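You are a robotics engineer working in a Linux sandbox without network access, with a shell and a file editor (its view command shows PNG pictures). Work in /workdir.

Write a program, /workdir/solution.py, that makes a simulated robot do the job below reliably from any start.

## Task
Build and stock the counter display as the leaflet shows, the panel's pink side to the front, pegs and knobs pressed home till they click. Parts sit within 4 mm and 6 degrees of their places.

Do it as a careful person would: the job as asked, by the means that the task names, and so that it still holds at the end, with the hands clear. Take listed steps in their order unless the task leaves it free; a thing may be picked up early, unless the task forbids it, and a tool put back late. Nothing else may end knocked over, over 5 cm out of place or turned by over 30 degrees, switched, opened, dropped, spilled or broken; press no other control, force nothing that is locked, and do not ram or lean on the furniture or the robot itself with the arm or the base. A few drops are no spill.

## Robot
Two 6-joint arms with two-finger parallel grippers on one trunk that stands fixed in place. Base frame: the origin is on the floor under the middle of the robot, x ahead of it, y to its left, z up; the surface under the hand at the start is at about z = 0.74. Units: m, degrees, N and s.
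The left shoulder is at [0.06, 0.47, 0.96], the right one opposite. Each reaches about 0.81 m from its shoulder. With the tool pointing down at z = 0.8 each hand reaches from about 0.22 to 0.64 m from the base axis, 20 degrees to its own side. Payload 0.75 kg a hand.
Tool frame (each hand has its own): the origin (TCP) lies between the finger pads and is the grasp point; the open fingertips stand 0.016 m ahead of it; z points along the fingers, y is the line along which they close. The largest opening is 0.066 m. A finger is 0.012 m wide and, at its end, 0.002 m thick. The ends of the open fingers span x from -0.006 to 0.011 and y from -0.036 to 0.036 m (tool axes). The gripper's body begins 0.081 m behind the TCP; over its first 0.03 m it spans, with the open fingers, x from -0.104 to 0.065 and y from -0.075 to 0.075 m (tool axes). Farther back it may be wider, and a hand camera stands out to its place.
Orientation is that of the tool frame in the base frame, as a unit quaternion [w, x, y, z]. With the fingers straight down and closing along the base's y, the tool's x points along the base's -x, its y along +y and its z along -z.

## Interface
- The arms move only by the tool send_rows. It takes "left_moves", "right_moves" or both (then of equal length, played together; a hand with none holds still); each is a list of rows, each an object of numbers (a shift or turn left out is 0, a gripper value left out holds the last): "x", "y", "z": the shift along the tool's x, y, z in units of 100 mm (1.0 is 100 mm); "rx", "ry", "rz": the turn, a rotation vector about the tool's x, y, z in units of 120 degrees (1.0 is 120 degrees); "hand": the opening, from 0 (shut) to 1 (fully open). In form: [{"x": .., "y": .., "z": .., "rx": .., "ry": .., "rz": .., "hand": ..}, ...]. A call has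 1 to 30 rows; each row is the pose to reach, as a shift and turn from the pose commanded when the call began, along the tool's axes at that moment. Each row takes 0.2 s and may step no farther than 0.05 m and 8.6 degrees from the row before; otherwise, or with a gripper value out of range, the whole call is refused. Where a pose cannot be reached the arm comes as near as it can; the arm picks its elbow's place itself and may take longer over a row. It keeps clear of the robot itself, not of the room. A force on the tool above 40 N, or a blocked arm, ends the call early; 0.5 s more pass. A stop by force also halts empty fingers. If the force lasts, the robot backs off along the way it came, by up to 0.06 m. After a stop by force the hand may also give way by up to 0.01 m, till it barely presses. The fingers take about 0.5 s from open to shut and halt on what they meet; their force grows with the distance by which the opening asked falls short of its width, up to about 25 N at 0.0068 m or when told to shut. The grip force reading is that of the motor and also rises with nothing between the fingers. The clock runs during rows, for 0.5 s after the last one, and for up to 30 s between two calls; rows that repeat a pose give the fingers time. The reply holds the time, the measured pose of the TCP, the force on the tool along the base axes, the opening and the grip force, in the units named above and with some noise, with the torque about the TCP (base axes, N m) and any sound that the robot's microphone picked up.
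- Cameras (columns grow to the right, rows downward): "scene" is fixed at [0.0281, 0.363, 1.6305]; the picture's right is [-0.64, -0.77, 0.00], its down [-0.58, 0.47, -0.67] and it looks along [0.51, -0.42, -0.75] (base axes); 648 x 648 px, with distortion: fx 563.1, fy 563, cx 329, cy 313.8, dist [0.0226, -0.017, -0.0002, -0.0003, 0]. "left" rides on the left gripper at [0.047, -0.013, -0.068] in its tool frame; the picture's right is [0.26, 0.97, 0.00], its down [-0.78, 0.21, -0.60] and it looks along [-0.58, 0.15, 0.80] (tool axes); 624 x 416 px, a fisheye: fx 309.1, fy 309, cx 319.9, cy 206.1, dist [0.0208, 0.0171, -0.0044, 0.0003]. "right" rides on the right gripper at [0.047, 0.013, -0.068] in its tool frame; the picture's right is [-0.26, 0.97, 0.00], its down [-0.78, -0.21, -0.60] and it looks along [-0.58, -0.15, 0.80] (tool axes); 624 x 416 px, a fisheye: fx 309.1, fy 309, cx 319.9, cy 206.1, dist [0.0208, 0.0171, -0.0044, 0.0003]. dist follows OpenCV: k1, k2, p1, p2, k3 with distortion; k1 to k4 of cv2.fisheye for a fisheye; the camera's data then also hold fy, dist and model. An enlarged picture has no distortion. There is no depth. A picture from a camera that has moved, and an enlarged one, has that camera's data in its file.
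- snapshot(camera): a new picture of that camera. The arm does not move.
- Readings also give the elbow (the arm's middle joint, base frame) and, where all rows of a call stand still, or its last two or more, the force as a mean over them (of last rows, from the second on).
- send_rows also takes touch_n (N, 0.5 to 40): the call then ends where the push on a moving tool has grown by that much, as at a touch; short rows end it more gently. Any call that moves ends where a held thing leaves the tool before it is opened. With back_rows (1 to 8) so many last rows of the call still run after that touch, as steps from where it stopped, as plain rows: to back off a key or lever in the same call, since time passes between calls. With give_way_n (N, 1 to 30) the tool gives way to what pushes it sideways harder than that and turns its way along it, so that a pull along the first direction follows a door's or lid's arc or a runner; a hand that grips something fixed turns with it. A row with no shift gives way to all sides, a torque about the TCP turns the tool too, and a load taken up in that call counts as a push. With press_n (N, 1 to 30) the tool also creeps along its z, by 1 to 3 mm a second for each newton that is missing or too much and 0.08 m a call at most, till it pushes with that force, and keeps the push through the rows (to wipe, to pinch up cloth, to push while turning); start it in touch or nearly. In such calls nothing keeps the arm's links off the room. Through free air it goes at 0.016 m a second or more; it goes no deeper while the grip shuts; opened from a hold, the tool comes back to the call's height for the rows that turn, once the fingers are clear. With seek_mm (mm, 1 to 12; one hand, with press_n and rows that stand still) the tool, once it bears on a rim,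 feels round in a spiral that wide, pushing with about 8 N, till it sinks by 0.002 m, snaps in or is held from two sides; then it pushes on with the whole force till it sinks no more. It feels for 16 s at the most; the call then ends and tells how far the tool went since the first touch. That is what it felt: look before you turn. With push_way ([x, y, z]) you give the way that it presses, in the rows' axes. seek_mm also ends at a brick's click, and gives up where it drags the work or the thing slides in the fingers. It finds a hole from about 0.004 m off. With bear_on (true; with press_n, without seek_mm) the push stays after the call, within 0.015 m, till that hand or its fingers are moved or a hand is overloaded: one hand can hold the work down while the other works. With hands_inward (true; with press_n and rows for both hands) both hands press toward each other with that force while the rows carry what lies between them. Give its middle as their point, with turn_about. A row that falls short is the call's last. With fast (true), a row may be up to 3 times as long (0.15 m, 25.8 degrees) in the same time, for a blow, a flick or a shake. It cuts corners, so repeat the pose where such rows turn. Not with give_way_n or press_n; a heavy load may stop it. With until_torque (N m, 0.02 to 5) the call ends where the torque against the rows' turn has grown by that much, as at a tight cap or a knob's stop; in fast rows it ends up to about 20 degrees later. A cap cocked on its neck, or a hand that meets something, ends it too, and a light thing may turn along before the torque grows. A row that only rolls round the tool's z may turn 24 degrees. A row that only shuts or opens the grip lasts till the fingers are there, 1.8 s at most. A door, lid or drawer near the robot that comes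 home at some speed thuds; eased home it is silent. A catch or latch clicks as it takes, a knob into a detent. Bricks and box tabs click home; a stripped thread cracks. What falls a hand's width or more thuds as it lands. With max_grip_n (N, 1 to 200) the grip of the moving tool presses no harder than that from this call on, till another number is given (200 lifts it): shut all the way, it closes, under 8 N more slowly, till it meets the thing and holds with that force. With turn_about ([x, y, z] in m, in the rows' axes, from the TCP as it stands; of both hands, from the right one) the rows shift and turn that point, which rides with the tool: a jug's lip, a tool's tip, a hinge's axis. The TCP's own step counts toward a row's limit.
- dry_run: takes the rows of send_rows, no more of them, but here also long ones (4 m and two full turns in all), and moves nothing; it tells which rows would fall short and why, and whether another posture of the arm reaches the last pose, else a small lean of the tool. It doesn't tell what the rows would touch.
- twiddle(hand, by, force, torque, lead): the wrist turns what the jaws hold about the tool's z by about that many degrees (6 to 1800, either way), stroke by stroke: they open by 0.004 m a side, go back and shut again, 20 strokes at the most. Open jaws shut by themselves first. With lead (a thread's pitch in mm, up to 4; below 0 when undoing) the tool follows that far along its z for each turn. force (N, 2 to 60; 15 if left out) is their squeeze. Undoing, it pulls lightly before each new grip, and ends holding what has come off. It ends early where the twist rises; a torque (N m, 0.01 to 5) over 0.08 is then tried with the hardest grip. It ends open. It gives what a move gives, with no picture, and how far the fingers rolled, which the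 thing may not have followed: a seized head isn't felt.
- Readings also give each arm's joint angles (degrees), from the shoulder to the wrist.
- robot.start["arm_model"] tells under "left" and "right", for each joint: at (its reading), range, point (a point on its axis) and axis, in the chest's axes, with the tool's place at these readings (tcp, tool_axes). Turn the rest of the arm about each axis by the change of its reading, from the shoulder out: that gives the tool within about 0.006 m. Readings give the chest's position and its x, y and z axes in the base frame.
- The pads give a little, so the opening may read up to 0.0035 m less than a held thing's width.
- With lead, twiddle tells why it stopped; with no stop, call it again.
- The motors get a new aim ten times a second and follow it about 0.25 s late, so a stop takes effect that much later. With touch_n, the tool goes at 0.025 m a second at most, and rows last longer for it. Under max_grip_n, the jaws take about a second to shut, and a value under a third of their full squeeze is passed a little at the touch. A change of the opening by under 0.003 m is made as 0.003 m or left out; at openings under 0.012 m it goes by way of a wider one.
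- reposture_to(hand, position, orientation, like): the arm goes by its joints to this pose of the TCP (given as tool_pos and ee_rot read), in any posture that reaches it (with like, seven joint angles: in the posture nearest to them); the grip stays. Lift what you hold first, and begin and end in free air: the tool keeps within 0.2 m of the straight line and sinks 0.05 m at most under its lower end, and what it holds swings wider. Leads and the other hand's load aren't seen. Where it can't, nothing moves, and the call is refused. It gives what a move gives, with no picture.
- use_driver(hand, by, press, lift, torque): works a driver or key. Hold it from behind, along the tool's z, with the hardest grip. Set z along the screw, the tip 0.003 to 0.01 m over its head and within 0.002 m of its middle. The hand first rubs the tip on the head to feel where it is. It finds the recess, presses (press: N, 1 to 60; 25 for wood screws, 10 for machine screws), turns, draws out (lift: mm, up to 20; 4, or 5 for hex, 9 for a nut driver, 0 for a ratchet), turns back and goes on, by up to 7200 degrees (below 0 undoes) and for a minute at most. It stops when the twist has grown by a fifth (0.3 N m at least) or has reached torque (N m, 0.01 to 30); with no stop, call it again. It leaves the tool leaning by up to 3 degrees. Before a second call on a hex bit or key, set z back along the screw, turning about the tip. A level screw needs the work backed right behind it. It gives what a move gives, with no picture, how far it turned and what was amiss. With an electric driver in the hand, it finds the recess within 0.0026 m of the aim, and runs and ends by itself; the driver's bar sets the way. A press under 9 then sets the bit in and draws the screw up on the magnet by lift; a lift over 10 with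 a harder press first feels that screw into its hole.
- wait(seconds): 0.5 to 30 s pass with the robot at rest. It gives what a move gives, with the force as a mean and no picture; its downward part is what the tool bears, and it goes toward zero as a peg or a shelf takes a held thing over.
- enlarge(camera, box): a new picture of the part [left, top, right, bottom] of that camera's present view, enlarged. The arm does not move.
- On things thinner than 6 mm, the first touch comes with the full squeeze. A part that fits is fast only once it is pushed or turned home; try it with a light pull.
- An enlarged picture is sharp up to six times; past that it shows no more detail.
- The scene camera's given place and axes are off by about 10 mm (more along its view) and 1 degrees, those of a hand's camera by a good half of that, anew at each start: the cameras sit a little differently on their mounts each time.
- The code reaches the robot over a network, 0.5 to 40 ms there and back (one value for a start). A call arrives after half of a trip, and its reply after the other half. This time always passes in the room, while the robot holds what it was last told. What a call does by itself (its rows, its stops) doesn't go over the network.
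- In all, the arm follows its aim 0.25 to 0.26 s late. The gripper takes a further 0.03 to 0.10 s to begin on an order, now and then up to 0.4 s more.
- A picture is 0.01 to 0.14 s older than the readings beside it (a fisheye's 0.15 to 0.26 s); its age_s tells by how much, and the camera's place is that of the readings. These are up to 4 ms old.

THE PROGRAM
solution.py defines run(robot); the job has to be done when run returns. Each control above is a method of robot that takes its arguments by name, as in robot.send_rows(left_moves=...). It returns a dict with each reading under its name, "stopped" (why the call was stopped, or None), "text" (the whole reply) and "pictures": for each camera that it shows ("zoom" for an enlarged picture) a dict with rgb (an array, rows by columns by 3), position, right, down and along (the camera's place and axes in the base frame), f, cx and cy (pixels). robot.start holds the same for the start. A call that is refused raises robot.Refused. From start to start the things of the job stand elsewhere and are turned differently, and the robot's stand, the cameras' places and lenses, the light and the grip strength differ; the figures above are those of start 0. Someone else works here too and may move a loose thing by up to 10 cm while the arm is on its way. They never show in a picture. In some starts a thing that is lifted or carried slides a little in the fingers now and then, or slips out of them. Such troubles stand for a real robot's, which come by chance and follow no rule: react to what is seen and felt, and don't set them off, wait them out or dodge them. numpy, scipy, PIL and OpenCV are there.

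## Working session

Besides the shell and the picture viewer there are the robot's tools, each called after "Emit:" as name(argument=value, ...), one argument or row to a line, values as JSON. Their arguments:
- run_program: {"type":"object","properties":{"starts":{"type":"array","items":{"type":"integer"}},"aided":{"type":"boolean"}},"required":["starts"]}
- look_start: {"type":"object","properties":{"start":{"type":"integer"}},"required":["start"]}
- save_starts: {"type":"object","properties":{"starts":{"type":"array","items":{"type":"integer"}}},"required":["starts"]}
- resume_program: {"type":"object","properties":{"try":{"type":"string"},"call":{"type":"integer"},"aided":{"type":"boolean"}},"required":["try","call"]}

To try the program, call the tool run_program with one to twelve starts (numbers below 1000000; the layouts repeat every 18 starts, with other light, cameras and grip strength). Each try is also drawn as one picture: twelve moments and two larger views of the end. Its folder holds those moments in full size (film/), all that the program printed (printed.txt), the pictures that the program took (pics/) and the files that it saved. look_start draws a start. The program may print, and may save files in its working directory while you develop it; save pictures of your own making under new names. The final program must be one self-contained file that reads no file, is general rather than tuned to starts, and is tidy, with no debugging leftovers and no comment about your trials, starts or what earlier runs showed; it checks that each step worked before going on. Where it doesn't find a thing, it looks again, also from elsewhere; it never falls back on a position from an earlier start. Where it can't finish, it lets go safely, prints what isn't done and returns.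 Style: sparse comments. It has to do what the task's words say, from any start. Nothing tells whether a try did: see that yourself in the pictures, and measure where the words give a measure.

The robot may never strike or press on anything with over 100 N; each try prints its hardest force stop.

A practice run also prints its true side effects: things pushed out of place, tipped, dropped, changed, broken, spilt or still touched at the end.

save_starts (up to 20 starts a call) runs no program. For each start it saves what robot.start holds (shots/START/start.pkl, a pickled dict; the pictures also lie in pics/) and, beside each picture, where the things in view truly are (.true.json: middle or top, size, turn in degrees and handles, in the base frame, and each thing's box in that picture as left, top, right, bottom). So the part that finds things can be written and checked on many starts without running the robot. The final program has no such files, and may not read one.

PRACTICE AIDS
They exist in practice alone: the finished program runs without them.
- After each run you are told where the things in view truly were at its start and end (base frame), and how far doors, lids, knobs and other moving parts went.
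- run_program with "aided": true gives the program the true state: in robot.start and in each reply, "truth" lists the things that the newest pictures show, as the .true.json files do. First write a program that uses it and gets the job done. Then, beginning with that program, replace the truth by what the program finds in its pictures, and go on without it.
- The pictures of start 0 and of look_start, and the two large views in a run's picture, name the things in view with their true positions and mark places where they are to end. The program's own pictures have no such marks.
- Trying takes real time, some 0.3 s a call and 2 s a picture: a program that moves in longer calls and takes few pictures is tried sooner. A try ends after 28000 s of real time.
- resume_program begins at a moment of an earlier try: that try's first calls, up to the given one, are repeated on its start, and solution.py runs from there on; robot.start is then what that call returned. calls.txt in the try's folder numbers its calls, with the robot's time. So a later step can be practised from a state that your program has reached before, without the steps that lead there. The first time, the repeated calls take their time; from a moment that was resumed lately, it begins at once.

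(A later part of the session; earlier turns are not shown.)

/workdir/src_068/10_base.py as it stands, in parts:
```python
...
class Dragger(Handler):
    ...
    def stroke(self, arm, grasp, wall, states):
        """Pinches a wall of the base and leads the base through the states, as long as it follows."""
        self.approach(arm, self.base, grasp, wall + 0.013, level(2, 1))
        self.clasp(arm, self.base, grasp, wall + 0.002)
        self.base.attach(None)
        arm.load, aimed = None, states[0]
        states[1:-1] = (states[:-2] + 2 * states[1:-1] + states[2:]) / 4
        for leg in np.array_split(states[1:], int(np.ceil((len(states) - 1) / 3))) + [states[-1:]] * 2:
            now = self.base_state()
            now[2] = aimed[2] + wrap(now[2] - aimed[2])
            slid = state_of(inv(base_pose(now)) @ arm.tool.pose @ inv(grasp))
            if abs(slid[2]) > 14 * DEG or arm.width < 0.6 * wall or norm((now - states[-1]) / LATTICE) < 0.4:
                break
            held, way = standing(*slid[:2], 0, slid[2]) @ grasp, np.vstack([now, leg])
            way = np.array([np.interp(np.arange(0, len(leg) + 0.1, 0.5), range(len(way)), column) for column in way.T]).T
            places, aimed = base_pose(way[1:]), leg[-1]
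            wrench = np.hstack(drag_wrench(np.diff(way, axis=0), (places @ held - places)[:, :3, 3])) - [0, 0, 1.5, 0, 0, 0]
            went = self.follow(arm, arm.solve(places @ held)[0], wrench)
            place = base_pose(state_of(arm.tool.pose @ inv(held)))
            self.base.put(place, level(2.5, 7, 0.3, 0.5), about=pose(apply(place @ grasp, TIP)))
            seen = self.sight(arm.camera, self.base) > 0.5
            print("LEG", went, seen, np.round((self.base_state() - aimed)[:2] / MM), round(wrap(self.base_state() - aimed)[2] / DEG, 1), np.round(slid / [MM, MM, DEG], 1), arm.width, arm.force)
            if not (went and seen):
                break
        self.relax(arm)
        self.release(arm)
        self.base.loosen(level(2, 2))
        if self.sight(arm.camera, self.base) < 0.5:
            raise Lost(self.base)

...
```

```bash
cd /workdir; cat src/05_arm.py src/06_motion.py
```

```text
# ---------------------------------------------------------------- an arm

UPPER, FOREARM, HAND = np.array([0.05955, 0, 0.3]), 0.3, 0.2
LIMITS = np.array([[-170, -100, 12, -165, 10, -170], [170, 68, 170, 165, 122, 170]]) * DEG
SAG = np.array([0, 1.44, 0.7, 5, 3.2, 5]) * DEG
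FRICTION = np.array([0.13, 0.47, 0.35, 0.15, 0.2, 0.18]) * DEG
LOAD_FRICTION = np.array([0, 0.66, 0.1, 0, 0, 0]) * DEG
STIFFNESS = np.array([200, 200, 400, 56, 88, 56])
WANDER = variances(0.5, 0.12)
OPENING = 0.066
FINGER = finger_beads()


def leeway(q):
    """How far joints are from their limits, and from folding the gripper against the forearm."""
    folded = np.maximum(103 * DEG - q[..., 4], 100 * DEG - abs(q[..., 5]))
    return np.minimum(np.minimum(q - LIMITS[0], LIMITS[1] - q).min(-1), folded)


class Arm:
    """Kinematics and their errors. Joint angles are the motors' own unless they are called true."""

    def __init__(self, belief, side, start):
        self.belief, self.side, self.sign = belief, side, 1 if side == "left" else -1
        self.mirror = np.array([self.sign, 1, 1, self.sign, 1, self.sign])
        self.shoulder = np.add(start["arm_model"][side]["point"][1], start["chest position"])
        self.slot = belief.enrol(self, 15)
        self.errors = np.zeros(15)  # each joint's offset, its give under weight, and the shoulder's shift
        belief.reset(self.slot, np.diag(np.r_[np.array([0.9, 0.4, 0.4, 3, 1.5, 3, 0, 0.3, 0.5, 4, 4, 4]) * DEG,
                                              [5 * MM] * 3] ** 2))
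        self.palm = palm_beads(self.sign)
        self.load, self.held_width, self.opening, self.way_out = None, 0.0, OPENING, None
        self.read(start)
        self.command = self.flange(self.joints)
        self.drift, self.stick = np.zeros(6), np.zeros(6)  # what is learnt of the joints' sag and friction
        self.calls = np.inf  # since the commanded pose was last known for sure
        self.tool, self.camera = Body(belief, side + " tool"), Body(belief, side)
        self.tool.put(self.pose, WANDER, self)
        self.mount = inv(self.command) @ camera_pose(start["pictures"][side])
        self.camera.put(self.tool.pose @ self.mount, variances(np.array([4.5, 4.5, 9]), 0.45), self.tool)

    def read(self, reply):
        w, x, y, z = reply[self.side + "_ee_rot"]
        reading = pose(reply[self.side + "_tool_pos"], Rotation.from_quat([x, y, z, w]).as_matrix())
        angles = np.delete(reply[self.side + "_joint angles"], 2) * DEG * self.mirror
        reading[:3, :3] = between(reading, self.flange(angles), [0.4])[0, :3, :3]
        self.joints = self.refine(angles, reading)
        self.width = reply[self.side + "_grip_width"]
        self.wrench = np.r_[reply[self.side + "_wrist_force"], reply[self.side + "_torque"]]

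    def refine(self, joints, reading):
        """The joints near the given ones that lead to a pose that was read."""
        for _ in range(2):
            now = self.flange(joints)
            miss = np.r_[(reading - now)[:3, 3], rotvec(reading[:3, :3] @ now[:3, :3].T)]
            slope = self.jacobian(joints)
            joints = joints + np.linalg.solve(slope.T @ slope + 1e-5 * np.eye(6), slope.T @ miss)
        return joints

    def chain(self, q):
        """The points and directions of the six axes, and the tool's pose."""
        r1 = spin(2, -q[..., 0])
        r2 = r1 @ spin(1, q[..., 1])
        r3 = r2 @ spin(1, q[..., 2])
        r5 = r3 @ spin(2, -q[..., 3]) @ spin(1, q[..., 4])
        elbow = self.shoulder + r2 @ UPPER
        wrist = elbow + FOREARM * r3[..., 2]
        shoulder = np.broadcast_to(self.shoulder, elbow.shape)
        points = np.stack([shoulder, shoulder, elbow, wrist, wrist, wrist], -2)
        axes = np.stack([-r1[..., 2], r1[..., 1], r1[..., 1], -r3[..., 2], r5[..., 1], -r5[..., 2]], -2)
        return points, axes, pose(wrist + HAND * r5[..., 2], r5 @ spin(2, -q[..., 5]))

    def flange(self, q):
        return self.chain(q)[2]

    def jacobian(self, q, point=None):
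        points, axes, tool = self.chain(q)
        return np.vstack([np.cross(axes, (tool[:3, 3] if point is None else point) - points).T, axes.T])

    def weight(self, q):
        """The torque of the arm's own weight about each joint, in a measure of its own."""
        points, axes, tool = self.chain(q)
        masses = (points[..., 2, :], 1.0, 2), (points[..., 3, :], 0.7, 5), (apply(tool, (-0.012, 0, -0.12)), 1.0, 6)
        return sum(mass * (np.arange(6) < n) * (axes * np.cross(at[..., None, :] - points, -Z)).sum(-1)
                   for at, mass, n in masses)

    def true(self, q):
        return q + self.errors[:6] + self.errors[6:12] * self.weight(q)

    @property
    def pose(self):
        return shifted(self.flange(self.true(self.joints)), self.errors[12:])

    def slope(self):
        rows = np.zeros((6, len(self.belief.cov)))
        turns = self.jacobian(self.true(self.joints), -self.errors[12:])
        rows[:, self.slot] = np.hstack([turns, turns * self.weight(self.joints), np.eye(6, 3)])
        return rows

    def correct(self, step):
        self.errors = self.errors + step

    def wander(self, since):
        """Lets the part of the tool's error that no joint explains change with the way gone."""
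        keep = np.exp(-abs(self.joints - since).sum() / 1.2)
        self.belief.rewrite(self.tool.slot, keep * np.eye(len(self.belief.cov))[self.tool.slot])
        self.tool.local = nudge(keep * offset(np.eye(4), self.tool.local))
        self.tool.loosen((1 - keep ** 2) * WANDER)

    def tool_at(self, q):
        return shifted(self.flange(self.true(q)), self.errors[12:]) @ self.tool.local

    def solve(self, goal):
        """The joints that bring the tool to its true poses, and the slack (reachable if positive)."""
        goal = goal @ inv(self.tool.local)
        way = goal[..., :3, 3] - HAND * goal[..., :3, 2] - self.shoulder - self.errors[12:]
        upper, crank, span = norm(UPPER), np.arctan2(UPPER[0], UPPER[2]), norm(way)
        bend = np.arccos(np.clip((span ** 2 - upper ** 2 - FOREARM ** 2) / (2 * upper * FOREARM), -1, 1))
        q1, q3 = -bearing(way), bend + crank
        q2 = np.arctan2(norm(way[..., :2]), way[..., 2]) - crank \
            - np.arctan2(FOREARM * np.sin(bend), upper + FOREARM * np.cos(bend))
        r = spin(1, -q2 - q3) @ spin(2, q1) @ goal[..., :3, :3]
        true = np.stack([q1, q2, q3, -bearing(r[..., :2, 2]), np.arccos(np.clip(r[..., 2, 2], -1, 1)),
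                         -np.arctan2(r[..., 2, 1], -r[..., 2, 0])], -1)
        q = 2 * true - self.true(true)
        return q, np.minimum(leeway(q), (upper + FOREARM - 0.002 - span) / 0.06)

    def play(self, q):
        return FRICTION + self.stick + LOAD_FRICTION * abs(self.weight(q))

    def rest(self, q):
        """The command under which the joints stay at q without leaning on their friction."""
        return q - SAG * self.weight(q) + self.drift

    def give(self, q, force):
        """What the command has to add for the tool to push with a force, and a torque if one follows it."""
        return self.jacobian(q)[:len(force)].T @ force / STIFFNESS

    def guess_command(self):
        """Takes the commanded pose to be what the motors' torques tell."""
        self.command, self.calls = self.flange(self.rest(self.joints) - self.give(self.joints, self.wrench)), np.inf

    def hand_beads(self, width):
        finger = FINGER + [0, width / 2, 0, 0]
        return np.vstack([finger, finger * [1, -1, 1, 1], self.palm])

    def beads(self, q, width=None, load=None):
        """Centres and radii of spheres that fill the arm and, if given, spheres that ride on the tool."""
        points, _, tool = self.chain(self.true(q))
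        hand = self.hand_beads(self.width if width is None else width)
        hand = hand if load is None else np.vstack([hand, load])
        shoulder, elbow, wrist = (points[..., k:k + 1, :] for k in (1, 2, 3))
        links = [shoulder + np.linspace(0, 1, 5)[:, None] * (elbow - shoulder),
                 elbow + np.linspace(0.12, 0.9, 8)[:, None] * (wrist - elbow)]
        centres = np.concatenate(links + [apply(tool @ self.tool.local, hand[:, :3])], -2)
        return centres + self.errors[12:], np.r_[0.07, 0.06, 0.06, 0.065, 0.05, [0.038] * 8, hand[:, 3]]

    def load_beads(self):
        if self.load:
            return np.column_stack([apply(self.load.local, self.load.beads[:, :3]), self.load.beads[:, 3]])

# ---------------------------------------------------------------- moving

EFFORT = np.array([0.55, 0.5, 0.4, 0.2, 0.22, 0.14])  # metres of way that a radian of each joint counts for
HARDLY = np.array([0.02, 0.03, 0.04, 0.2, 0.08, 0.2]) * DEG
MARGIN = 0.022
STRETCHED = 46 * DEG
PLATFORM_X, PLATFORM_Z = 0.185, 0.84
PLATFORM = Solid(grid((-1, PLATFORM_X), (-1, 1), (0, PLATFORM_Z)))  # what the robot stands on


def eased(length):
    """Shares of a way that is `length` full steps long, slow at both ends."""
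    steps = np.r_[0.5, np.ones(max(0, int(np.ceil(length - 1.45)))), 0.6, 0.27, 0.1]
    return np.cumsum(steps) / steps.sum()


def strides(poses, step, turn_step):
    """The length of each move between poses, in steps of the given sizes."""
    turns = norm(rotvec(np.swapaxes(poses[:-1, :3, :3], 1, 2) @ poses[1:, :3, :3]))
    return np.maximum(norm(np.diff(poses[:, :3, 3], axis=0)) / step, turns / turn_step)


class Mover:
    """Drives the arms and keeps them off what is known of the room."""

    def __init__(self, robot):
        self.robot = robot
        self.belief = Belief()
        self.left, self.right = self.arms = [Arm(self.belief, side, robot.start) for side in ("left", "right")]
        self.things, self.fixtures = [], []
        self.heard = ""

    def other(self, arm):
        return self.right if arm is self.left else self.left

    # ------------------------------------------------------------ clearance

    def obstacles(self, skip=()):
        return [(body.shape, body.pose) for body in self.things + self.fixtures if body.known and body not in skip]

    def gaps(self, centres, radii, skip=(), arm=None, most=0.05, floor=TABLE):
        """For each set of spheres, its smallest gap to the room and to the given arm."""
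        points = centres.reshape(-1, 3)
        sizes = np.broadcast_to(radii, centres.shape[:-1]).ravel()
        x, y, z = points.T
        gap = np.minimum(np.minimum(z - floor, np.maximum(x - PLATFORM_X, z - PLATFORM_Z)) - sizes, most)

        def within(low, high):
            near = np.flatnonzero((z < high[2] + sizes + most) & (z > low[2] - sizes - most))
            reach = (sizes[near] + most)[:, None]
            return near[((points[near] > low - reach) & (points[near] < high + reach)).all(1)]

        for shape, place in self.obstacles(skip):
            corners = apply(place, np.vstack([solid.corners for solid in shape.solids]))
            near = within(corners.min(0), corners.max(0))
            if len(near):
                gap[near] = np.minimum(gap[near], shape.distance(apply(inv(place), points[near])) - sizes[near])
        if arm:
            theirs, their_radii = arm.beads(arm.joints)
            for part in np.array_split(np.arange(len(theirs)), [5, 13]):
                reach = their_radii[part, None]
                near = within((theirs[part] - reach).min(0), (theirs[part] + reach).max(0))
                if len(near):
                    apart = (cdist(points[near], theirs[part]) - their_radii[part]).min(1)
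                    gap[near] = np.minimum(gap[near], apart - sizes[near] - 0.008)
        return gap.reshape(centres.shape[:-1]).min(-1)

    def clearance(self, arm, q, width=None, load=None, skip=(), alone=False):
        centres, radii = arm.beads(q, width, load)
        return self.gaps(centres, radii, [*skip, arm.load], None if alone else self.other(arm))

    def route(self, arm, goal):
        """Corner points of a free way in joint space, if one is found."""
        ends = np.array([arm.joints, goal])
        load = arm.load_beads()
        room = self.clearance(arm, ends, None, load)
        tools = arm.tool_at(ends)

        def reach(a, b):
            """How far the straight way from a to b is free."""
            q = np.linspace(a, b, int(norm((b - a) * EFFORT) / 0.012) + 2)
            gone = cdist(arm.tool_at(q)[:, :3, 3], tools[:, :3, 3])
            needed = np.minimum((room - 0.002 + 0.25 * gone).min(1), MARGIN)
            free = (leeway(q) > min(0, leeway(ends).min() - 0.01)) & (self.clearance(arm, q, None, load) >= needed)
            return b if free.all() else q[max(0, int(0.8 * (free.argmin() - 1)))]

        def grow(tree, towards):
            nearest = tree[norm((np.array([way[-1] for way in tree]) - towards) * EFFORT).argmin()]
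            tree.append(nearest + [reach(nearest[-1], towards)])
            return tree[-1]

        def length(way):
            return norm(np.diff(way, axis=0) * EFFORT).sum() + 0.05 * len(way)

        if reach(ends[0], goal) is goal:
            return [goal]
        trees, found = [[[ends[0]]], [[ends[1]]]], []
        for k in range(500):
            up, back, inward = RNG.uniform(0, (0.25, 0.1, 0.1)) * RNG.uniform(0.2, 1)
            tool = tools[k % 2]
            aside = shifted(tool, up * Z - back * tool[:3, 2] + inward * unit((arm.shoulder - tool[:3, 3]) * [1, 1, 0]))
            drawn = ends[0] + RNG.uniform(0, 1, 6) * (ends[1] - ends[0]) + RNG.normal(size=6) * 0.3 - (0, 0.3, 0.1, 0, 0, 0)
            first = grow(trees[k % 2], arm.solve(aside)[0] if k < 8 or k % 6 < 2 else drawn)
            second = grow(trees[1 - k % 2], first[-1])
            if second[-1] is first[-1]:
                found.append((first + second[-2::-1])[::1 - 2 * (k % 2)])
            if found and k > 16:
                break
        else:
            return None
        way = min(found, key=length)
        for _ in range(12 * len(way)):
            i, j = np.sort(RNG.choice(len(way) - 1, 2, replace=False)) if len(way) > 2 else (0, 0)
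            a, b = (way[k] + share * (way[k + 1] - way[k]) for k, share in ((i, RNG.choice((0, 0, 0.5))), (j, RNG.choice((1, 1, 0.5)))))
            shorter = [corner for corner, _ in itertools.groupby(map(tuple, np.round(way[:i + 1] + [a, b] + way[j + 1:], 9)))]
            if length(shorter) < length(way) - 1e-6 and reach(a, b) is b:
                way = list(np.array(shorter))
        return way[1:]

    # ------------------------------------------------------------ commands

    def take(self, reply):
        for arm in self.arms:
            before = arm.joints
            arm.read(reply)
            arm.wander(before)
        self.heard += reply["text"]

    def send(self, arm, commands, hand=None, **options):
        """Plays joint commands as rows. Returns whether they all ran."""
        poses = [arm.command]
        for goal in arm.flange(np.array(commands)):
            n = int(strides(np.array([poses[-1], goal]), 0.049, 8.4 * DEG)[0]) + 1
            poses += list(between(poses[-1], goal, np.arange(1, n + 1) / n))
        while len(poses) > 1:
            twists = np.array([offset(poses[0], goal) for goal in poses[1:31]])
            twists = twists[:np.argmax(np.r_[norm(twists[:, 3:]) > 160 * DEG, True])]
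            rows = [dict(zip(("x", "y", "z", "rx", "ry", "rz"), map(float, np.r_[t[:3] * 10, t[3:] / (120 * DEG)])))
                    for t in twists]
            if hand is not None:
                rows[0]["hand"] = float(np.clip(hand / OPENING, 0, 1))
            reply = self.robot.send_rows(**{arm.side + "_moves": rows}, **options)
            self.take(reply)
            poses = poses[len(rows):]
            arm.command, arm.calls = poses[0], arm.calls + 1
            if reply["stopped"] or "stopped in row" in reply["text"]:
                for either in self.arms:
                    either.command, either.calls = either.flange(either.rest(either.joints)), np.inf
                return False
            if "out of reach" in reply["text"]:
                arm.guess_command()
                return False
        return True

    def follow(self, arm, path, force=None, hand=None, rest=False):
        """Leads the joints along a path, ahead of their sag and friction."""
        path = np.array(path)
        start, way = arm.joints, np.zeros(6)
        commands = []
        forces = np.broadcast_to(np.zeros(3) if force is None else force, (len(path), np.shape(force)[-1] if np.ndim(force) else 3))
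        for before, q, push in zip([start, *path], path, forces):
            way = np.where(abs(q - before) > 2e-5, np.sign(q - before), way)
            commands.append(arm.rest(q) + way * arm.play(q) + arm.give(q, push))
        done = self.send(arm, commands + commands[-1:] + [arm.rest(path[-1])] * rest, hand)
        if done and force is None:
            moved = abs(path[-1] - path[max(-len(path), -5)]) > 0.8 * DEG
            arm.drift = arm.drift + 0.4 * moved * np.clip(path[-1] - arm.joints, -0.6 * DEG, 0.6 * DEG)
        return done

    def resume(self, arm):
        """Makes the commanded pose known again."""
        goal = arm.flange(arm.rest(arm.joints) - arm.drift)
        x, y, z, w = Rotation.from_matrix(goal[:3, :3]).as_quat()
        try:
            self.take(self.robot.reposture_to(hand=arm.side, position=goal[:3, 3].tolist(), orientation=[w, x, y, z],
                                              like=np.insert(arm.joints * arm.mirror / DEG, 2, 0).tolist()))
        except self.robot.Refused:
            return
        arm.command, arm.drift, arm.calls = goal, np.zeros(6), 0

    def draw_in(self, arm):
        """Bends an outstretched elbow. Friction feigns a great force there, unless shoulder and elbow move in turn."""
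        bend = STRETCHED - arm.joints[2]
        steps = arm.joints + bend * np.array([[0, 0, 0, 0, 0, 0], [0, -0.7, 0, 0, 0, 0], [0, -0.7, 1, 0, 0, 0]])
        wrists = arm.chain(arm.true(steps))[0][:, 3]
        steps[1:, 3:] = arm.solve(shifted(arm.tool.pose, wrists[1:] - wrists[0]))[0][:, 3:]
        path = np.vstack([a + eased(bend / (3 * DEG))[:, None] * (b - a) for a, b in zip(steps, steps[1:])])
        room = self.clearance(arm, np.vstack([arm.joints, path]), None, arm.load_beads())
        if leeway(path).min() > 0 and room.min() > min(room[0] - 0.002, MARGIN):
            self.follow(arm, path)

    def travel(self, arm, goal, hand=None, way_made=True):
        """Goes round the obstacles to a pose or to joint angles."""
        if np.ndim(goal) == 2:
            goal, slack = arm.solve(goal)
            if slack < -0.03:
                raise Trouble(f"out of the {arm.side} arm's reach")
        for _ in range(4):
            if arm.joints[2] < min(STRETCHED - 4 * DEG, goal[2] - 10 * DEG):
                self.draw_in(arm)
            if arm.calls > 15:
                self.resume(arm)
            way, path = self.route(arm, goal), [arm.joints]
            if not way and not self.other(arm).load and way_made:
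                self.park(self.other(arm), False)
                way = self.route(arm, goal)
            if not way:
                raise Trouble(f"no free way for the {arm.side} arm")
            for corner in way:
                poses = arm.flange(np.linspace(path[-1], corner, 20))
                length = max(19 * strides(poses, 0.043, 7.5 * DEG).max(), abs(corner - path[-1]).max() / (9 * DEG))
                path += list(path[-1] + eased(length)[:, None] * (corner - path[-1]))
            if self.follow(arm, path[1:], hand=None if arm.load else hand, rest=True):
                return
            self.check_hold(arm)
            if arm.joints[2] > STRETCHED + 5 * DEG:
                break
        raise Trouble(f"the {arm.side} arm was stopped on its way")

    def line(self, arm, goal, step=0.012, force=None):
        """Moves the tool straight to a true pose, with a force behind it if one is given."""
        start = arm.tool.pose
        length = strides(np.array([start, goal]), step, min(step / 0.18, 7 * DEG))[0]
        path, slack = arm.solve(between(start, goal, eased(length)))
        if slack[-1] < -0.12:
            raise Trouble(f"out of the {arm.side} arm's reach")
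        return self.follow(arm, path, force)

    def ease(self, arm, goal, step=0.003, force=np.zeros(3), learn=0.15):
        """A short, exact move. Joints that hardly have to turn keep their command; the others' misses are noted."""
        start, q = arm.joints, arm.solve(goal)[0]
        way = np.sign(q - start) * (abs(q - start) > HARDLY)
        first, last = (np.where(way.astype(bool) | force.any(), arm.rest(k) + way * arm.play(k) + arm.give(k, force),
                                arm.refine(start, arm.command)) for k in (start, q))
        shares = eased(norm((goal - arm.tool.pose)[:3, 3]) / step)
        done = self.send(arm, first + shares[1:, None] * (last - first))
        miss = learn * abs(way) * np.clip(q - arm.joints, -0.5 * DEG, 0.5 * DEG)
        arm.drift, arm.stick = arm.drift + miss, np.clip(arm.stick + way * miss, -0.7 * FRICTION, FRICTION)
        return done

    def settle(self, arm, goal, point=(0, 0, 0), tolerance=0.6 * MM, lean=0.7 * DEG, tries=8, loose=None):
        """Corrects the tool till a point of it is where `goal` has it; along `loose` it matters less."""
        stretch = np.eye(3) - (0 if loose is None else 0.7 * np.outer(loose, loose))
        for _ in range(tries):
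            q, now = arm.joints, arm.tool.pose
            miss, tilt = stretch @ (apply(goal, point) - apply(now, point)), rotvec(goal[:3, :3] @ now[:3, :3].T)
            if norm(miss) < tolerance and norm(tilt) < lean:
                return True
            slope = arm.jacobian(arm.true(q), apply(now, point) - arm.errors[12:])
            weight = 0.6 * tolerance / lean
            rows = np.vstack([stretch @ slope[:3], weight * slope[3:]])
            wish = np.r_[miss, weight * tilt * (norm(tilt) > 0.6 * lean)]
            step = np.linalg.solve(rows.T @ rows + np.diag([1e-5, 1e-3, 1e-5, 2e-3, 2e-3, 1e-4]), rows.T @ wish)
            step *= abs(step) * norm(rows.T) > 0.25 * tolerance
            held = arm.refine(q, arm.command) - arm.rest(q)
            edge = np.sign(step) * arm.play(q)
            held = np.where((edge - held) * step > 0, held + 0.85 * (edge - held), held)
            if not self.send(arm, [arm.rest(q) + held + step] * 2):
                break
        return False

    def grip(self, arm, width, force=None):
        options = {} if force is None else {"max_grip_n": force}
        self.send(arm, [arm.refine(arm.joints, arm.command)], width, **options)

    def check_hold(self, arm):
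        if arm.load and (arm.width < arm.held_width - 0.0035 or arm.width < 0.0003):
            part, arm.load = arm.load, None
            part.attach(None)
            raise Lost(part)

    def relax(self, arm):
        """Takes the push off the tool."""
        self.send(arm, [arm.rest(arm.joints)] * 2)

    def park(self, arm, way_made=True):
        self.travel(arm, aim((0.27, 0.45 * arm.sign, 1.07), 0, 5 * DEG), way_made=way_made)
```

```bash
cd /workdir; sed -i 's/arm.width, arm.force)/arm.width, arm.wrench[:3])/' src/10_base.py; cat src/11_mating.py src/12_build.py
```

```text
# ---------------------------------------------------------------- putting one part into another

class Fit:
    """How a part goes home, in mm: its pose there and the way in, both in the first host's frame; the travel
    from the first touch to home, and how much of it shows that the part has entered; the part's leading points."""

    def __init__(self, part, hosts, seat, way, depth, bite, *points, rolls=(0,), spare=0.0, sway=0.0,
                 capture=0.004):
        self.part, self.hosts, self.way = part, hosts, way
        self.seat = pose(seat[:3, 3] * MM, seat[:3, :3])
        self.depth, self.bite, self.points = depth * MM, bite * MM, np.array(points) * MM
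        self.rolls = pose(rotation=spin(2, np.array(rolls) * DEG))  # the turns about its own axis that make no odds
        self.spare = spare  # how far short of home it may be let go, to slide the rest by itself
        self.sway = sway  # how far the first host may rock back when it is touched
        self.capture = capture  # how far aside the part may be and still go in

    def frame(self):
        return self.hosts[0].pose

    @property
    def forward(self):
        return self.frame()[:3, :3] @ self.way

    @property
    def home(self):
        return self.frame() @ self.seat

    def place(self, gap):
        """The part's pose in the room, `gap` short of the first touch."""
        return shifted(self.home, -(self.depth + gap) * self.forward)

    def tool(self, gap):
        return self.place(gap) @ inv(self.part.local)

    def span(self, gap):
        """The poses at which the part may be let go, and the shift from there to `gap` short of the first touch."""
        return self.place(self.spare - self.depth) @ self.rolls, (self.spare - self.depth - gap) * self.forward

    def mouths(self):
        return apply(self.place(0), self.points)

    def gaps(self):
        return (self.mouths() - apply(self.part.pose, self.points)) @ self.forward

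    def aside(self):
        return apply(self.part.pose, self.points) - self.mouths() + np.outer(self.gaps(), self.forward)

    def short(self):
        """How far the part still is from home."""
        return self.gaps().max() + self.depth

    def engaged(self):
        return self.gaps().min() < 0 and self.short() > -0.03 and norm(self.aside()).max() < 0.008


class Grooves(Fit):
    """A fit between two posts, in the axes of the base, from the middle between the posts' tops."""

    def frame(self):
        first, second, base = (host.pose for host in self.hosts)
        along = second[:3, 3] - first[:3, 3]
        return frame((first + second)[:3, 3] / 2, base[:3, 2], np.cross(base[:3, 2], along))


class Hook(Fit):
    """A fit on a peg, from the peg's collar and in the panel's axes as the peg slants them."""

    def frame(self):
        panel, peg = (host.pose for host in self.hosts)
        return pose(peg[:3, 3], alignment(panel[:3, 1], peg[:3, 2]) @ panel[:3, :3])


class Fitter(Dragger):
    """Guides a held part home under the eyes of both hands."""

    def holder(self, part):
        return next((arm for arm in self.arms if arm.load is part), None)

    def fetch(self, fit, grasps, bonus, opening, thickness, lift, gap, doubt, radius=None, gropes=()):
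        """Takes a part up in a way that suits its place, unless it is in a hand already."""
        part, arm = fit.part, self.holder(fit.part)
        if not arm:
            lift = (fit.gaps().min() - gap) * fit.forward if fit.engaged() else lift * Z
            arm, grasp, _ = self.choose_with_room(part, grasps, bonus, opening, lift, *fit.span(gap))
            self.approach(arm, part, grasp, opening, doubt, radius)
            self.clasp(arm, part, grasp, thickness, gropes=gropes)
            self.lift(arm, lift)
        return arm

    def shake(self, arm, shift, twist):
        """Allows for the load having moved in the fingers."""
        self.check_hold(arm)
        arm.load.loosen(variances(np.array([1, 0.3, 1]) * shift, np.array([0.6, 1, 0.4]) * twist), arm.tool.pose @ pose(TIP))

    def spot(self, shot, body, doubts, about=None, least=0):
        """Fits a body to a shot, with more doubt each time that it isn't there. Returns how many of its edge
        points are seen, or None if the shot, with at least so many of them in view, belies it."""
        before = self.belief.save()
        for doubt in doubts:
            body.loosen(doubt, about)
            found = self.study(shot, body, 0.55)
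            if found and found[0] >= 0.55:
                return found[1]
            self.belief.restore(before)
            if not found or found[1] < least * found[0]:
                return 0

    def find_in_hand(self, arm, shots):
        """Measures how the load sits in the fingers, in which it may have slid or swung."""
        part, tool, before = arm.load, arm.tool.pose, self.belief.save()
        down = -Z + tool[2, 1] * tool[:3, 1]
        best = (0.0, before)
        for slid, shift, twist in [(0, 1.5, 2), (0, 4, 10)] + [(slid, 5, 6) for slid in np.arange(0.01, 0.06, 0.01)]:
            part.local = inv(tool) @ shifted(part.pose, slid * down)
            if part.shape.distance(apply(inv(part.local), TIP[None] - 0.008 * Z))[0] < 0.012:
                self.shake(arm, shift, twist)
                good, share = self.review(part, shots, 0.45)
                if share > 0.5 and good * share > 1.04 * best[0]:
                    best = (good * share, self.belief.save())
            self.belief.restore(before)
        self.belief.restore(best[1])
        return best[0] > 0

    def regard(self, arm, fit):
        """Finds the hosts and the load again in whole pictures. Returns whether the load was seen."""
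        shot = self.shoot(self.other(arm).camera)
        if self.spot(shot, self.base, (level(3, 1), level(20, 6)), least=100) is None:
            raise Lost(self.base)
        for host in fit.hosts:
            host is self.base or self.study(shot, host)
        seen = self.find_in_hand(arm, [shot, self.shoot(arm.camera)])
        self.report(fit, "regarded")
        return seen

    def present(self, arm, fit, gap, rate, near=0.12, far=0.22, bonus=0.0):
        """Holds the load before its place, and brings the other hand's camera to where it sees both."""
        other = self.other(arm)
        fit.seat[:3, :3] = (inv(fit.frame()) @ self.best_target(arm, *fit.span(gap), bonus))[:3, :3]
        self.make_way(arm, fit.tool(gap))
        self.travel(arm, fit.tool(gap))
        self.check_hold(arm)
        arm.way_out = fit.tool(gap)
        end = fit.tool(fit.spare - fit.depth)
        ahead = arm.solve(np.array([fit.tool(0), end, backed(end, STAND_OFF)]))[0]
        points = np.vstack([fit.mouths(), apply(fit.part.pose, fit.points)])
        for _ in range(2):
            self.travel(other, self.vantage(other, points, rate, near, far, ahead=ahead))
            if self.regard(arm, fit):
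                return
            rate = functools.partial(lambda old, ways: old(ways) + RNG.normal(size=len(ways)), rate)
        raise Trouble(f"the {fit.part.name} is not to be seen in the hand")

    def compare(self, arm, fit, radius=0.03, both=False):
        """Measures the load against its hosts in enlarged pictures of its leading points."""
        cameras = [self.other(arm).camera] + [arm.camera] * both
        fit.hosts[0].loosen(variances(0, fit.sway * np.array([250, 25, 80])), self.base.pose @ pose(SOCKET_V * MM * Y))
        for camera, point in itertools.product(cameras, fit.points):
            gap = np.clip(fit.gaps().mean(), 0, 0.04)
            shot = self.shoot(camera, apply(fit.place(gap / 2), point), radius + gap / 2)
            seen = [self.study(shot, body, 0.45) for body in (*fit.hosts, fit.part)]
            if camera is cameras[0] and any(found and found[0] < 0.3 for found in seen):
                if not self.regard(arm, fit):
                    raise Trouble(f"the {fit.part.name} is not to be seen in the hand")
                break
        self.report(fit, "seen")

    def report(self, fit, words):
        print("  >", words, fit.part.name, "aside", fmt(fit.aside() / MM), "gaps", fmt(fit.gaps() / MM), "sd", fmt(np.sqrt(np.diag(fit.part.doubt(fit.hosts[0], fit.points[0]))) / MM, 2), "tilt", fmt(offset(fit.place(0), fit.part.pose)[3:] / DEG))

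    def enter(self, arm, fit, tolerance, both):
        """Leads the load into the mouth of its place, and tries again where it lands on the rim."""
        for attempt in range(10):
            if fit.gaps().min() < 0.008:
                self.line(arm, shifted(arm.tool.pose, (fit.gaps().min() - 0.012) * fit.forward), 0.008)
            elif fit.gaps().min() > 0.016:
                self.line(arm, fit.tool(0.013), 0.008)
            self.ease(arm, fit.tool(0.006 + fit.sway * (attempt > 0)))
            self.shake(arm, 0.2, 0.3)
            self.compare(arm, fit, both=both)
            if norm(fit.aside()).max() > 0.008 or fit.gaps().min() < 0.001:
                continue
            for gap in (0.0035, 0.002, 0.003, 0.002):
                self.ease(arm, fit.tool(gap))
                self.report(fit, "eased")
                if norm(fit.aside()).max() < tolerance:
                    break
            self.ease(arm, fit.tool(-min(fit.bite + 0.003 + fit.sway, fit.depth)), 0.0015, learn=0)
            self.report(fit, "pecked")
            self.shake(arm, 0.7, 0.7)
            self.compare(arm, fit)
            if fit.gaps().max() < -fit.bite and norm(fit.aside()).max() < fit.capture:
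                return
        raise Trouble(f"the {fit.part.name} does not go in")

    def drive(self, arm, fit, forces, close=1.0 * MM):
        """Slides an entered load home, and pushes harder each time that it stays short."""
        while fit.short() > fit.spare + 0.03:
            before = fit.short()
            self.line(arm, fit.tool(max(before - 0.045, fit.spare + 0.02) - fit.depth), 0.006)
            self.shake(arm, 0.7, 0.7)
            self.compare(arm, fit, 0.06)
            if fit.short() > before - 0.005:
                break
        spares = np.arange(0, fit.spare + 1e-6, 0.002)
        joints = arm.solve(np.array([fit.tool(spare - fit.depth) for spare in spares]))[0]
        spare = spares[np.argmax(np.r_[self.clearance(arm, joints[:-1], 0.02, alone=True) > 0.005, True])] if fit.spare else 0
        for force in forces:
            self.ease(arm, fit.tool(spare - fit.depth - 0.001), 0.003, force * fit.forward, 0)
            self.report(fit, "pushed")
            self.shake(arm, 0.7, 0.7)
            self.compare(arm, fit, 0.05)
            if fit.short() < spare + close:
                return
        raise Trouble(f"the {fit.part.name} does not go home")

    def lean(self, arm, q, force, sliding=False):
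        """Pushes with a force from the given joints; sliding, also with what their friction takes of it."""
        way = np.sign(np.linalg.solve(arm.jacobian(q), np.r_[force, 0, 0, 0]))
        return self.send(arm, [arm.rest(q) + sliding * way * arm.play(q) + arm.give(q, force)] * (1 + sliding))

    def clicked(self):
        return any(sound in self.heard for sound in ("snap", "click"))

    def press(self, arm, fit, most, brace=None):
        """Pushes an entered load harder and harder till it clicks; another hand may hold against it."""
        self.heard, start, gone, given = "", shifted(arm.tool.pose, -fit.aside().mean(0)), 0.0, 0.0
        anchor, push, hold = brace and brace.joints, 2.0, 2.0
        while push <= most and gone < fit.depth + 0.012 and abs(given) < 0.008:
            done = self.lean(arm, arm.solve(shifted(start, (gone + 0.001) * fit.forward))[0], push * fit.forward, True)
            gone = (arm.tool.pose - start)[:3, 3] @ fit.forward
            if brace:
                given = (brace.tool.pose - brace.tool_at(anchor))[:3, 3] @ fit.forward
            print("  > press", push, hold, fmt((arm.tool.pose - start)[:3, 3] / MM), brace and fmt((brace.tool.pose - brace.tool_at(anchor))[:3, 3] / MM), fmt(arm.wrench[:3], 0), brace and fmt(brace.wrench[:3], 0), fmt((arm.flange(arm.rest(arm.joints) - arm.give(arm.joints, arm.wrench)) - arm.command)[:3, 3] / MM))
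            push += 2.5 if given < 0.002 else 0.5
            hold += 2.5 if given > -0.002 else 0.5
            if self.clicked() or not done or brace and not self.lean(brace, anchor, -hold * fit.forward):
                break
        hands = [(arm, arm.joints)] + [(brace, anchor)] * bool(brace)
        ramps = [np.linspace(hand.refine(hand.joints, hand.command), hand.rest(q), int(push / 5) + 2) for hand, q in hands]
        for commands in list(zip(*ramps))[1:]:
            for (hand, _), command in zip(hands, commands):
                self.send(hand, [command])
        return self.clicked()

    def check_seat(self, fit, doubt, arms, leeway):
        """Looks whether a part is at its place, from more sides if need be, and notes it there."""
        part, released, astray = fit.part, fit.part.pose, 0
        along = pose(fit.home[:3, 3], alignment(Z, fit.forward))
        doubts = [variances(np.array([0.3, 0.3, 2]), 0.3), variances(np.array([1.5, 1.5, 3]), 2),
                  variances(np.array([1.5, 1.5, 5 + fit.spare / MM]), 3)]
        for arm in itertools.chain(arms, self.views_round(arms[0], fit.home[:3, 3], 0.7, 0.16, 0.3, [part])):
            part.put(fit.home, doubt, self.base if self.base in fit.hosts else fit.hosts[0])
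            shot = self.shoot(arm.camera, part.position, max(0.045, 1.3 * part.shape.radius()))
            for host in fit.hosts:
                self.study(shot, host)
            seen = self.spot(shot, part, doubts, along) or 0
            print("  > left", part.name, round(seen), twist(offset(fit.home, part.pose)))
            if seen > 25 and abs(fit.short()) < leeway:
                part.put(part.pose if part in self.pegs else fit.home, doubt, part.parent)
                return
            astray += seen > 25
            if astray == 2:
                part.attach(None)
                raise Trouble(f"the {part.name} is not home")
        part.put(released, doubt)
        raise Lost(part)

    def leave(self, arm, fit, doubt, opening=None, eyes=None, leeway=2.5 * MM):
        """Lets go of a part at its place, and checks that it stays there."""
        arm.way_out = None
        self.relax(arm)
        self.release(arm, opening=opening)
        self.check_seat(fit, doubt, eyes or [self.other(arm), arm], leeway)

# ---------------------------------------------------------------- building the display

SLOT_DEPTH, SLOT_SWING = 0.014, 0.8 * DEG / MM
TRIES = 8


def post_grasps():
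    """Grasps from either side of a post, and a bonus for low ones across the plain faces."""
    height, tilt = grid(np.arange(-150, -9, 20), np.arange(-70, 71, 10) * DEG).T
    grasps, bonus = [], []
    for closing, along, lead, toll in ((Y, X, 3, 0), (X, Y, 7, 0.3)):
        ways = np.outer(np.sin(tilt), along) - np.outer(np.cos(tilt), Z)
        points = 3.85 * X + np.outer(height, Z) + np.outer(lead * np.sign(tilt), along)
< truncated lines 289-379 >
...GHT) if part is self.panel else (PANEL_HEIGHT, HEADER_HEIGHT)
        return Grooves(part, [*self.posts, self.base], pose((0, 0, bottom + height - POST_HEIGHT)), -Z,
                       POST_HEIGHT - bottom, 4.5, (-136, 0, -height), (136, 0, -height), spare=0.012)

    def handy(self, part):
        """Whether a tub or a knob will be easy to take to its place when the display stands."""
        before, (grasps, opening, _) = self.belief.save(), round_hold(part)
        try:
            for other in (*self.posts, self.panel, *self.pegs, *self.cards, self.header):
                other.put(self.fit_of(other).home, variances(0, 0), self.base)
            with hidden([body for body in self.loose_parts() if body is not part]):
                self.choose(part, grasps, steepness(part, grasps), opening, 0.045 * Z, *self.fit_of(part).span(0.03),
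                            least=-1.5 - part.pose[2, 2])
            return True
        except NoHold:
            return False
        finally:
            self.belief.restore(before)

    def make_ready(self):
        """Moves the tubs and knobs that would be hard to get at later."""
        for part in self.loose_parts():
            for moves in range(3):
                self.orient(part)
                if moves and part.pose[2, 2] > 0.9 or self.handy(part):
                    break
                with contextlib.suppress(NoHold):
                    self.set_aside(part)

    def stand_post(self, post):
        fit = self.fit_of(post)
        arm = self.fetch(fit, *post_grasps(), 0.038, 0.023, 0.07, 0.054, level(2, 4, 0.5, 0.5))
        self.present(arm, fit, 0.05, from_height(0.5))
        self.enter(arm, fit, 0.8 * MM, True)
        self.drive(arm, fit, (1, 4, 8))
        self.leave(arm, fit, variances(0.2, 0.15))

    def draw_out(self, arm, foot, most):
        """Pulls a sheet up and along its slot. As the slot lets it lean further, the wrist draws its top back, so
        that it is nearly in line with the fingers when it comes free. The outstretched elbow stays as it is."""
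        start, name = arm.tool.pose, arm.load.name
        swings = pose(TIP) @ pose(rotation=spin(0, np.arange(-30, 30, 0.1) * DEG)) @ pose(-TIP)
        along = -0.9 * (start[:3, 2] @ foot[:3, 0]) * foot[:3, 0]
        upright, height, lean = start, 0.0, 0.0
        for _ in range(40):
            rise = (apply(arm.tool.pose, TIP) - apply(upright, TIP))[2]
            if rise > (3.4 if arm.width < 0.0055 else 5) * SLOT_DEPTH:
                return
            height = min(height + (0.002 if rise < 1.3 * SLOT_DEPTH else 0.007), rise + 0.028)
            lean = np.clip(SLOT_SWING * (rise - 0.004), lean, most)
            upright = foot @ turn(lean * X) @ inv(foot) @ start
            q = arm.solve(shifted(upright @ swings, rise * Z + min(rise + 0.002, 1.6 * SLOT_DEPTH) * along))[0]
            q = q[abs(q[:, 2] - arm.joints[2]).argmin()]
            way = np.sign(q - arm.joints) * (abs(q - arm.joints) > HARDLY)
            q[2], way[1:3] = arm.joints[2], (-1, -0.55)
            pull = 1.0 + 450 * (height - rise)
            self.send(arm, [arm.rest(q) + way * arm.play(q) + arm.give(q, pull * Z)])
            print("  > pull", round(pull, 1), round(lean / DEG, 1), fmt((apply(arm.tool.pose, TIP) - apply(start, TIP)) / MM), arm.width, fmt(arm.wrench[:3], 0))
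            self.check_hold(arm)
        self.line(arm, start, 0.006)
        self.release(arm)
        raise Trouble(f"the {name} did not come up")

    def take_sheet(self, sheet, fit):
        """Tips a sheet towards the robot if it leans away, pinches it and draws it out of its rack."""
        taken, held, bonus = sheet_grasps((-20, -10, 0, 10, 20), 11.5, 45)
        top, opening = pose(-fit.points[0, 2] * Z), 0.05
        rest, most = (3 * DEG, 11 * DEG) if sheet is self.panel else (1 * DEG, 0)
        for _ in range(3):
            foot = standing(*apply(sheet.pose, -top[:3, 3]), bearing(sheet.pose[:3, 0]))
            lean = min(offset(foot, sheet.pose)[3] + 0.008 / top[2, 3], rest)
            near, goal = (foot @ turn(angle * X) @ top for angle in (lean, rest))
            arm, grasp, k = self.choose_with_room(sheet, inv(sheet.pose) @ near @ taken, bonus, opening,
                                                  0.03 * Z - 0.2 * top[2, 3] * foot[:3, 1], *fit.span(0.04), held)
            self.approach(arm, sheet, grasp, opening, level(2, 0.5, 0.3, 0.5), None, 1.3 * MM)
            self.clasp(arm, sheet, grasp, 0.005, 0.025)
            if norm((goal - near)[:3, 3]) < 0.004:
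                break
            self.line(arm, shifted(arm.tool.pose, (goal - near)[:3, 3]), 0.006)
            self.release(arm)
            sheet.put(goal, variances(np.array([2, 1, 1]), np.array([3, 0.2, 0.5])), about=foot)
            if self.sight(arm.camera, sheet) < 0.5:
                raise Lost(sheet)
        else:
            raise Trouble(f"the {sheet.name} leans away")
        self.draw_out(arm, foot, most)
        sheet.local = inv(held[k])
        self.shake(arm, 2, 3)
        self.report(fit, "taken")

    def slide_sheet(self, sheet):
        fit = self.fit_of(sheet)
        if not (self.holder(sheet) or fit.engaged()):
            self.take_sheet(sheet, fit)
        _, grasps, bonus = sheet_grasps((-20, 0, 20), 11.5, 0)
        arm = self.fetch(fit, grasps, bonus, 0.02, 0.005, 0.05, 0.026, variances(1, 0.5))
        fit.spare *= 2.5
        self.present(arm, fit, 0.026, from_height(0.35, -self.base.pose[:3, 1]), 0.2, 0.3)
        self.enter(arm, fit, 1.0 * MM, False)
        self.drive(arm, fit, (1, 3, 6), 2 * MM)
        self.leave(arm, fit, variances(0.4, 0.2), 0.02)

    def right_panel(self):
        """Notes that the panel, left alone, stands upright again."""
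        foot = self.base.pose @ pose(SOCKET_V * MM * Y)
        self.panel.put(foot @ pose(PANEL_HEIGHT * MM * Z), variances(np.array([1, 0.4, 0.2]), np.array([0.5, 0.1, 0.2])),
                       self.base, foot)

    def best_brace(self, arm, poses, bonus):
        """Of the poses behind the panel, the one that suits an arm best, and its score."""
        tools = self.panel.pose @ poses
        hover = shifted(backed(tools, STAND_OFF), 0.008 * self.panel.pose[:3, 1])
        palms = self.panel.shape.distance(apply(poses, arm.palm[:, :3])) - arm.palm[:, 3]
        score = self.fitness(arm, np.stack([hover, tools], 1), 0, [self.panel, self.other(arm).load],
                             np.where(palms.min(1) > 0.012, bonus, -np.inf), 300, False)
        return poses[score.argmax()], score.max()

    def brace(self, arm, poses, bonus):
        """Sets the shut fingertips against the back of the panel."""
        grasp, score = self.best_brace(arm, poses, bonus)
        if np.isinf(score):
            raise Trouble("no way to hold against the peg")
        print("GRASP brace", fmt(apply(grasp, TIP) / MM), fmt(grasp[:3, 2], 2), round(score, 2))
        self.travel(arm, backed(self.panel.pose @ shifted(grasp, 0.008 * Y), STAND_OFF), hand=0)
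        for distance in (STAND_OFF, 0.018):
            self.line(arm, backed(self.panel.pose @ shifted(grasp, 0.008 * Y), distance))
            self.sight(arm.camera, self.panel)
        self.line(arm, self.panel.pose @ shifted(grasp, 0.006 * Y), 0.008)
        self.ease(arm, self.panel.pose @ shifted(grasp, 0.003 * Y))
        self.ease(arm, self.panel.pose @ grasp, 0.002, -2 * self.panel.pose[:3, 1], 0)
        print("  > braced", twist(offset(self.panel.pose @ grasp @ pose(TIP), arm.tool.pose @ pose(TIP))), fmt(arm.joints / DEG, 0))

    def plant_peg(self, peg):
        fit, u = self.fit_of(peg), HOLES[self.pegs.index(peg)]
        grasps = peg_grasps((22 if u == HOLES[-1] else 10) * DEG)
        arm = self.fetch(fit, *grasps, 0.024, 0.010, 0.03, 0.02, variances(np.array([1.5, 0.7, 2.5]), np.array([0.7, 2, 0])), 0.04,
                         np.outer((1.2, -1.2, 2.4, -2.4), MM * Z))
        other, braces, now, scores = self.other(arm), brace_poses(u), arm.joints, []
        for arm.joints in arm.solve(fit.span(0)[0] @ inv(peg.local))[0]:
            scores.append(self.best_brace(other, *braces)[1])
        arm.joints = now
        self.present(arm, fit, 0.02, from_height(0.25, self.base.pose[:3, :3] @ (-2, -2, 0)), bonus=np.array(scores))
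        self.enter(arm, fit, 0.6 * MM, True)
        self.brace(other, *braces)
        clicked = self.press(arm, fit, 22, other)
        self.line(other, backed(shifted(other.tool.pose, 0.008 * fit.forward), STAND_OFF))
        self.right_panel()
        if not clicked:
            raise Trouble("the peg does not click")
        self.leave(arm, fit, variances(0.2, 0.8), eyes=[arm, other], leeway=3.5 * MM)

    def hang_card(self, card):
        fit = self.fit_of(card)
        arm = self.fetch(fit, *card_grasps(), 0.017, 0.002, 0.035, 0.02, level(1.5, 2, 2, 0.5), 0.05)
        self.present(arm, fit, 0.02, from_height(0.25, self.base.pose[:3, :3] @ (-1.5, -2.5, 0)))
        self.enter(arm, fit, 0.9 * MM, False)
        for _ in range(5):
            self.ease(arm, fit.tool(-fit.depth))
            self.shake(arm, 0.4, 0.7)
            self.compare(arm, fit, 0.05)
            if abs(fit.short()) < 1.0 * MM:
                break
        fit.seat[2, 3] -= CARD_SAG * MM
        self.ease(arm, fit.tool(-fit.depth))
        self.right_panel()
        self.leave(arm, fit, variances(0.7, 3), 0.012, leeway=3 * MM)

    def fetch_round(self, fit):
        """Takes a tub or a knob up, first turning it over if no grasp suits both it and its place."""
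        part, (grasps, opening, thickness) = fit.part, round_hold(fit.part)
        for _ in range(4):
            self.orient(part)
            with contextlib.suppress(NoHold):
                return self.fetch(fit, grasps, steepness(part, grasps), opening, thickness, 0.045, 0.03, variances(2, 0), 0.04)
            self.set_aside(part)
        raise Trouble(f"the {part.name} can't be brought the right way up")

    def cap_post(self, knob):
        fit = self.fit_of(knob)
        arm = self.fetch_round(fit)
        self.present(arm, fit, 0.02, from_height(0.1), 0.12, 0.24)
        self.enter(arm, fit, 0.8 * MM, True)
        if not self.press(arm, fit, 24):
            raise Trouble("the knob does not click")
        self.leave(arm, fit, variances(0.2, 0.5), leeway=3.5 * MM)

    def place_tub(self, tub):
        fit = self.fit_of(tub)
        arm = self.fetch_round(fit)
        self.present(arm, fit, 0.02, from_height(0.5, -self.base.pose[:3, 1]), 0.14, 0.28)
        self.enter(arm, fit, 0.9 * MM, False)
        self.drive(arm, fit, (1, 3), 3 * MM)
        self.leave(arm, fit, variances(0.7, 0.5))

    def steps(self):
        """Each step's name and method. A part is named by its list and number, since the first step sorts them."""
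        def on(method, parts, k=0):
            return lambda: method(parts[k])

        return [("finding the parts", self.take_stock), ("placing the base", self.bring_base),
                ("making ready", self.make_ready),
                ("right post", on(self.stand_post, self.posts, 1)), ("left post", on(self.stand_post, self.posts)),
                ("panel", on(self.slide_sheet, [self.panel])),
                *((f"peg {k + 1}", on(self.plant_peg, self.pegs, k)) for k in range(4)),
                *((card.name, on(self.hang_card, [card])) for card in self.cards),
                ("header", on(self.slide_sheet, [self.header])),
                ("left knob", on(self.cap_post, self.knobs)), ("right knob", on(self.cap_post, self.knobs, 1)),
                *((tub.name, on(self.place_tub, [tub])) for tub in self.tubs),
                ("last look", self.inspect), ("drawing back", self.withdraw)]

    def inspect(self):
        """Looks the finished display over from the front, and tells of any part that isn't at its place."""
        middle, shares = apply(self.base.pose, (0, 0.02, 0.09)), {}
        for arm in self.arms:
            self.park(self.other(arm))
            side = unit(self.base.pose[:3, :3] @ (-0.5 * arm.sign, -1, 0.9))
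            self.travel(arm, self.vantage(arm, middle, lambda ways: 6 * ways @ side, 0.24, 0.34), hand=OPENING)
            for shot in (self.shoot(arm.camera), self.shoot(arm.camera, middle + 0.07 * arm.sign * Y, 0.11)):
                for part in (self.base, *self.mounted()):
                    if found := self.study(shot, part, 0.4):
                        shares[part] = max(shares.get(part, 0), found[0])
        print("  > last", [round(share, 2) for share in shares.values()])
        for part, share in shares.items():
            if share < 0.4:
                print(f"the {part.name} is not seen at its place")

    def withdraw(self):
        for arm in self.arms:
            self.park(arm)

    def recover(self, regrasp):
        """Draws the load out of any fit, finds what is lost, and brings the base back if it has been moved."""
        for arm in self.arms:
            with contextlib.suppress(Lost):
                self.check_hold(arm)
            if arm.load and arm.way_out is not None:
                self.line(arm, arm.way_out, 0.006)
            arm.way_out = None
            if regrasp and arm.load and arm.load.kind in ("post", "peg", "knob", "tub"):
                self.lay_down(arm)
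        for body in self.things:
            if body.lost and body.origin is not None:
                self.search(body)
        if self.base_brought and not self.base_placed(1.3):
            self.withdraw()
            with contextlib.suppress(NoHold):
                self.bring_base()

    def persist(self, step):
        """Does a step, and sets things right and tries again where it goes wrong."""
        for attempt in range(TRIES):
            try:
                if attempt:
                    self.recover(attempt % 3 == 0)
                return step()
            except (Trouble, self.robot.Refused) as trouble:
                print(trouble)
        raise Trouble(f"given up after {TRIES} tries")

    def let_go(self):
        """Puts down what the hands hold, and draws them back."""
        for arm in self.arms:
            with contextlib.suppress(Trouble, self.robot.Refused):
                if arm.load and arm.way_out is not None:
                    self.line(arm, arm.way_out, 0.006)
                if arm.load:
                    self.lay_down(arm)
        for arm in self.arms:
            with contextlib.suppress(Trouble, self.robot.Refused):
                if arm.load:
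                    self.release(arm)
                self.park(arm)


def run(robot):
    builder = Builder(robot)
    steps = builder.steps()
    for done, (_, step) in enumerate(steps):
        try:
            builder.persist(step)
        except Trouble as trouble:
            builder.let_go()
            print(f"Stopped ({trouble}). Not done:", ", ".join(name for name, _ in steps[done:]))
            return
    print("All steps of the leaflet are done.")
```

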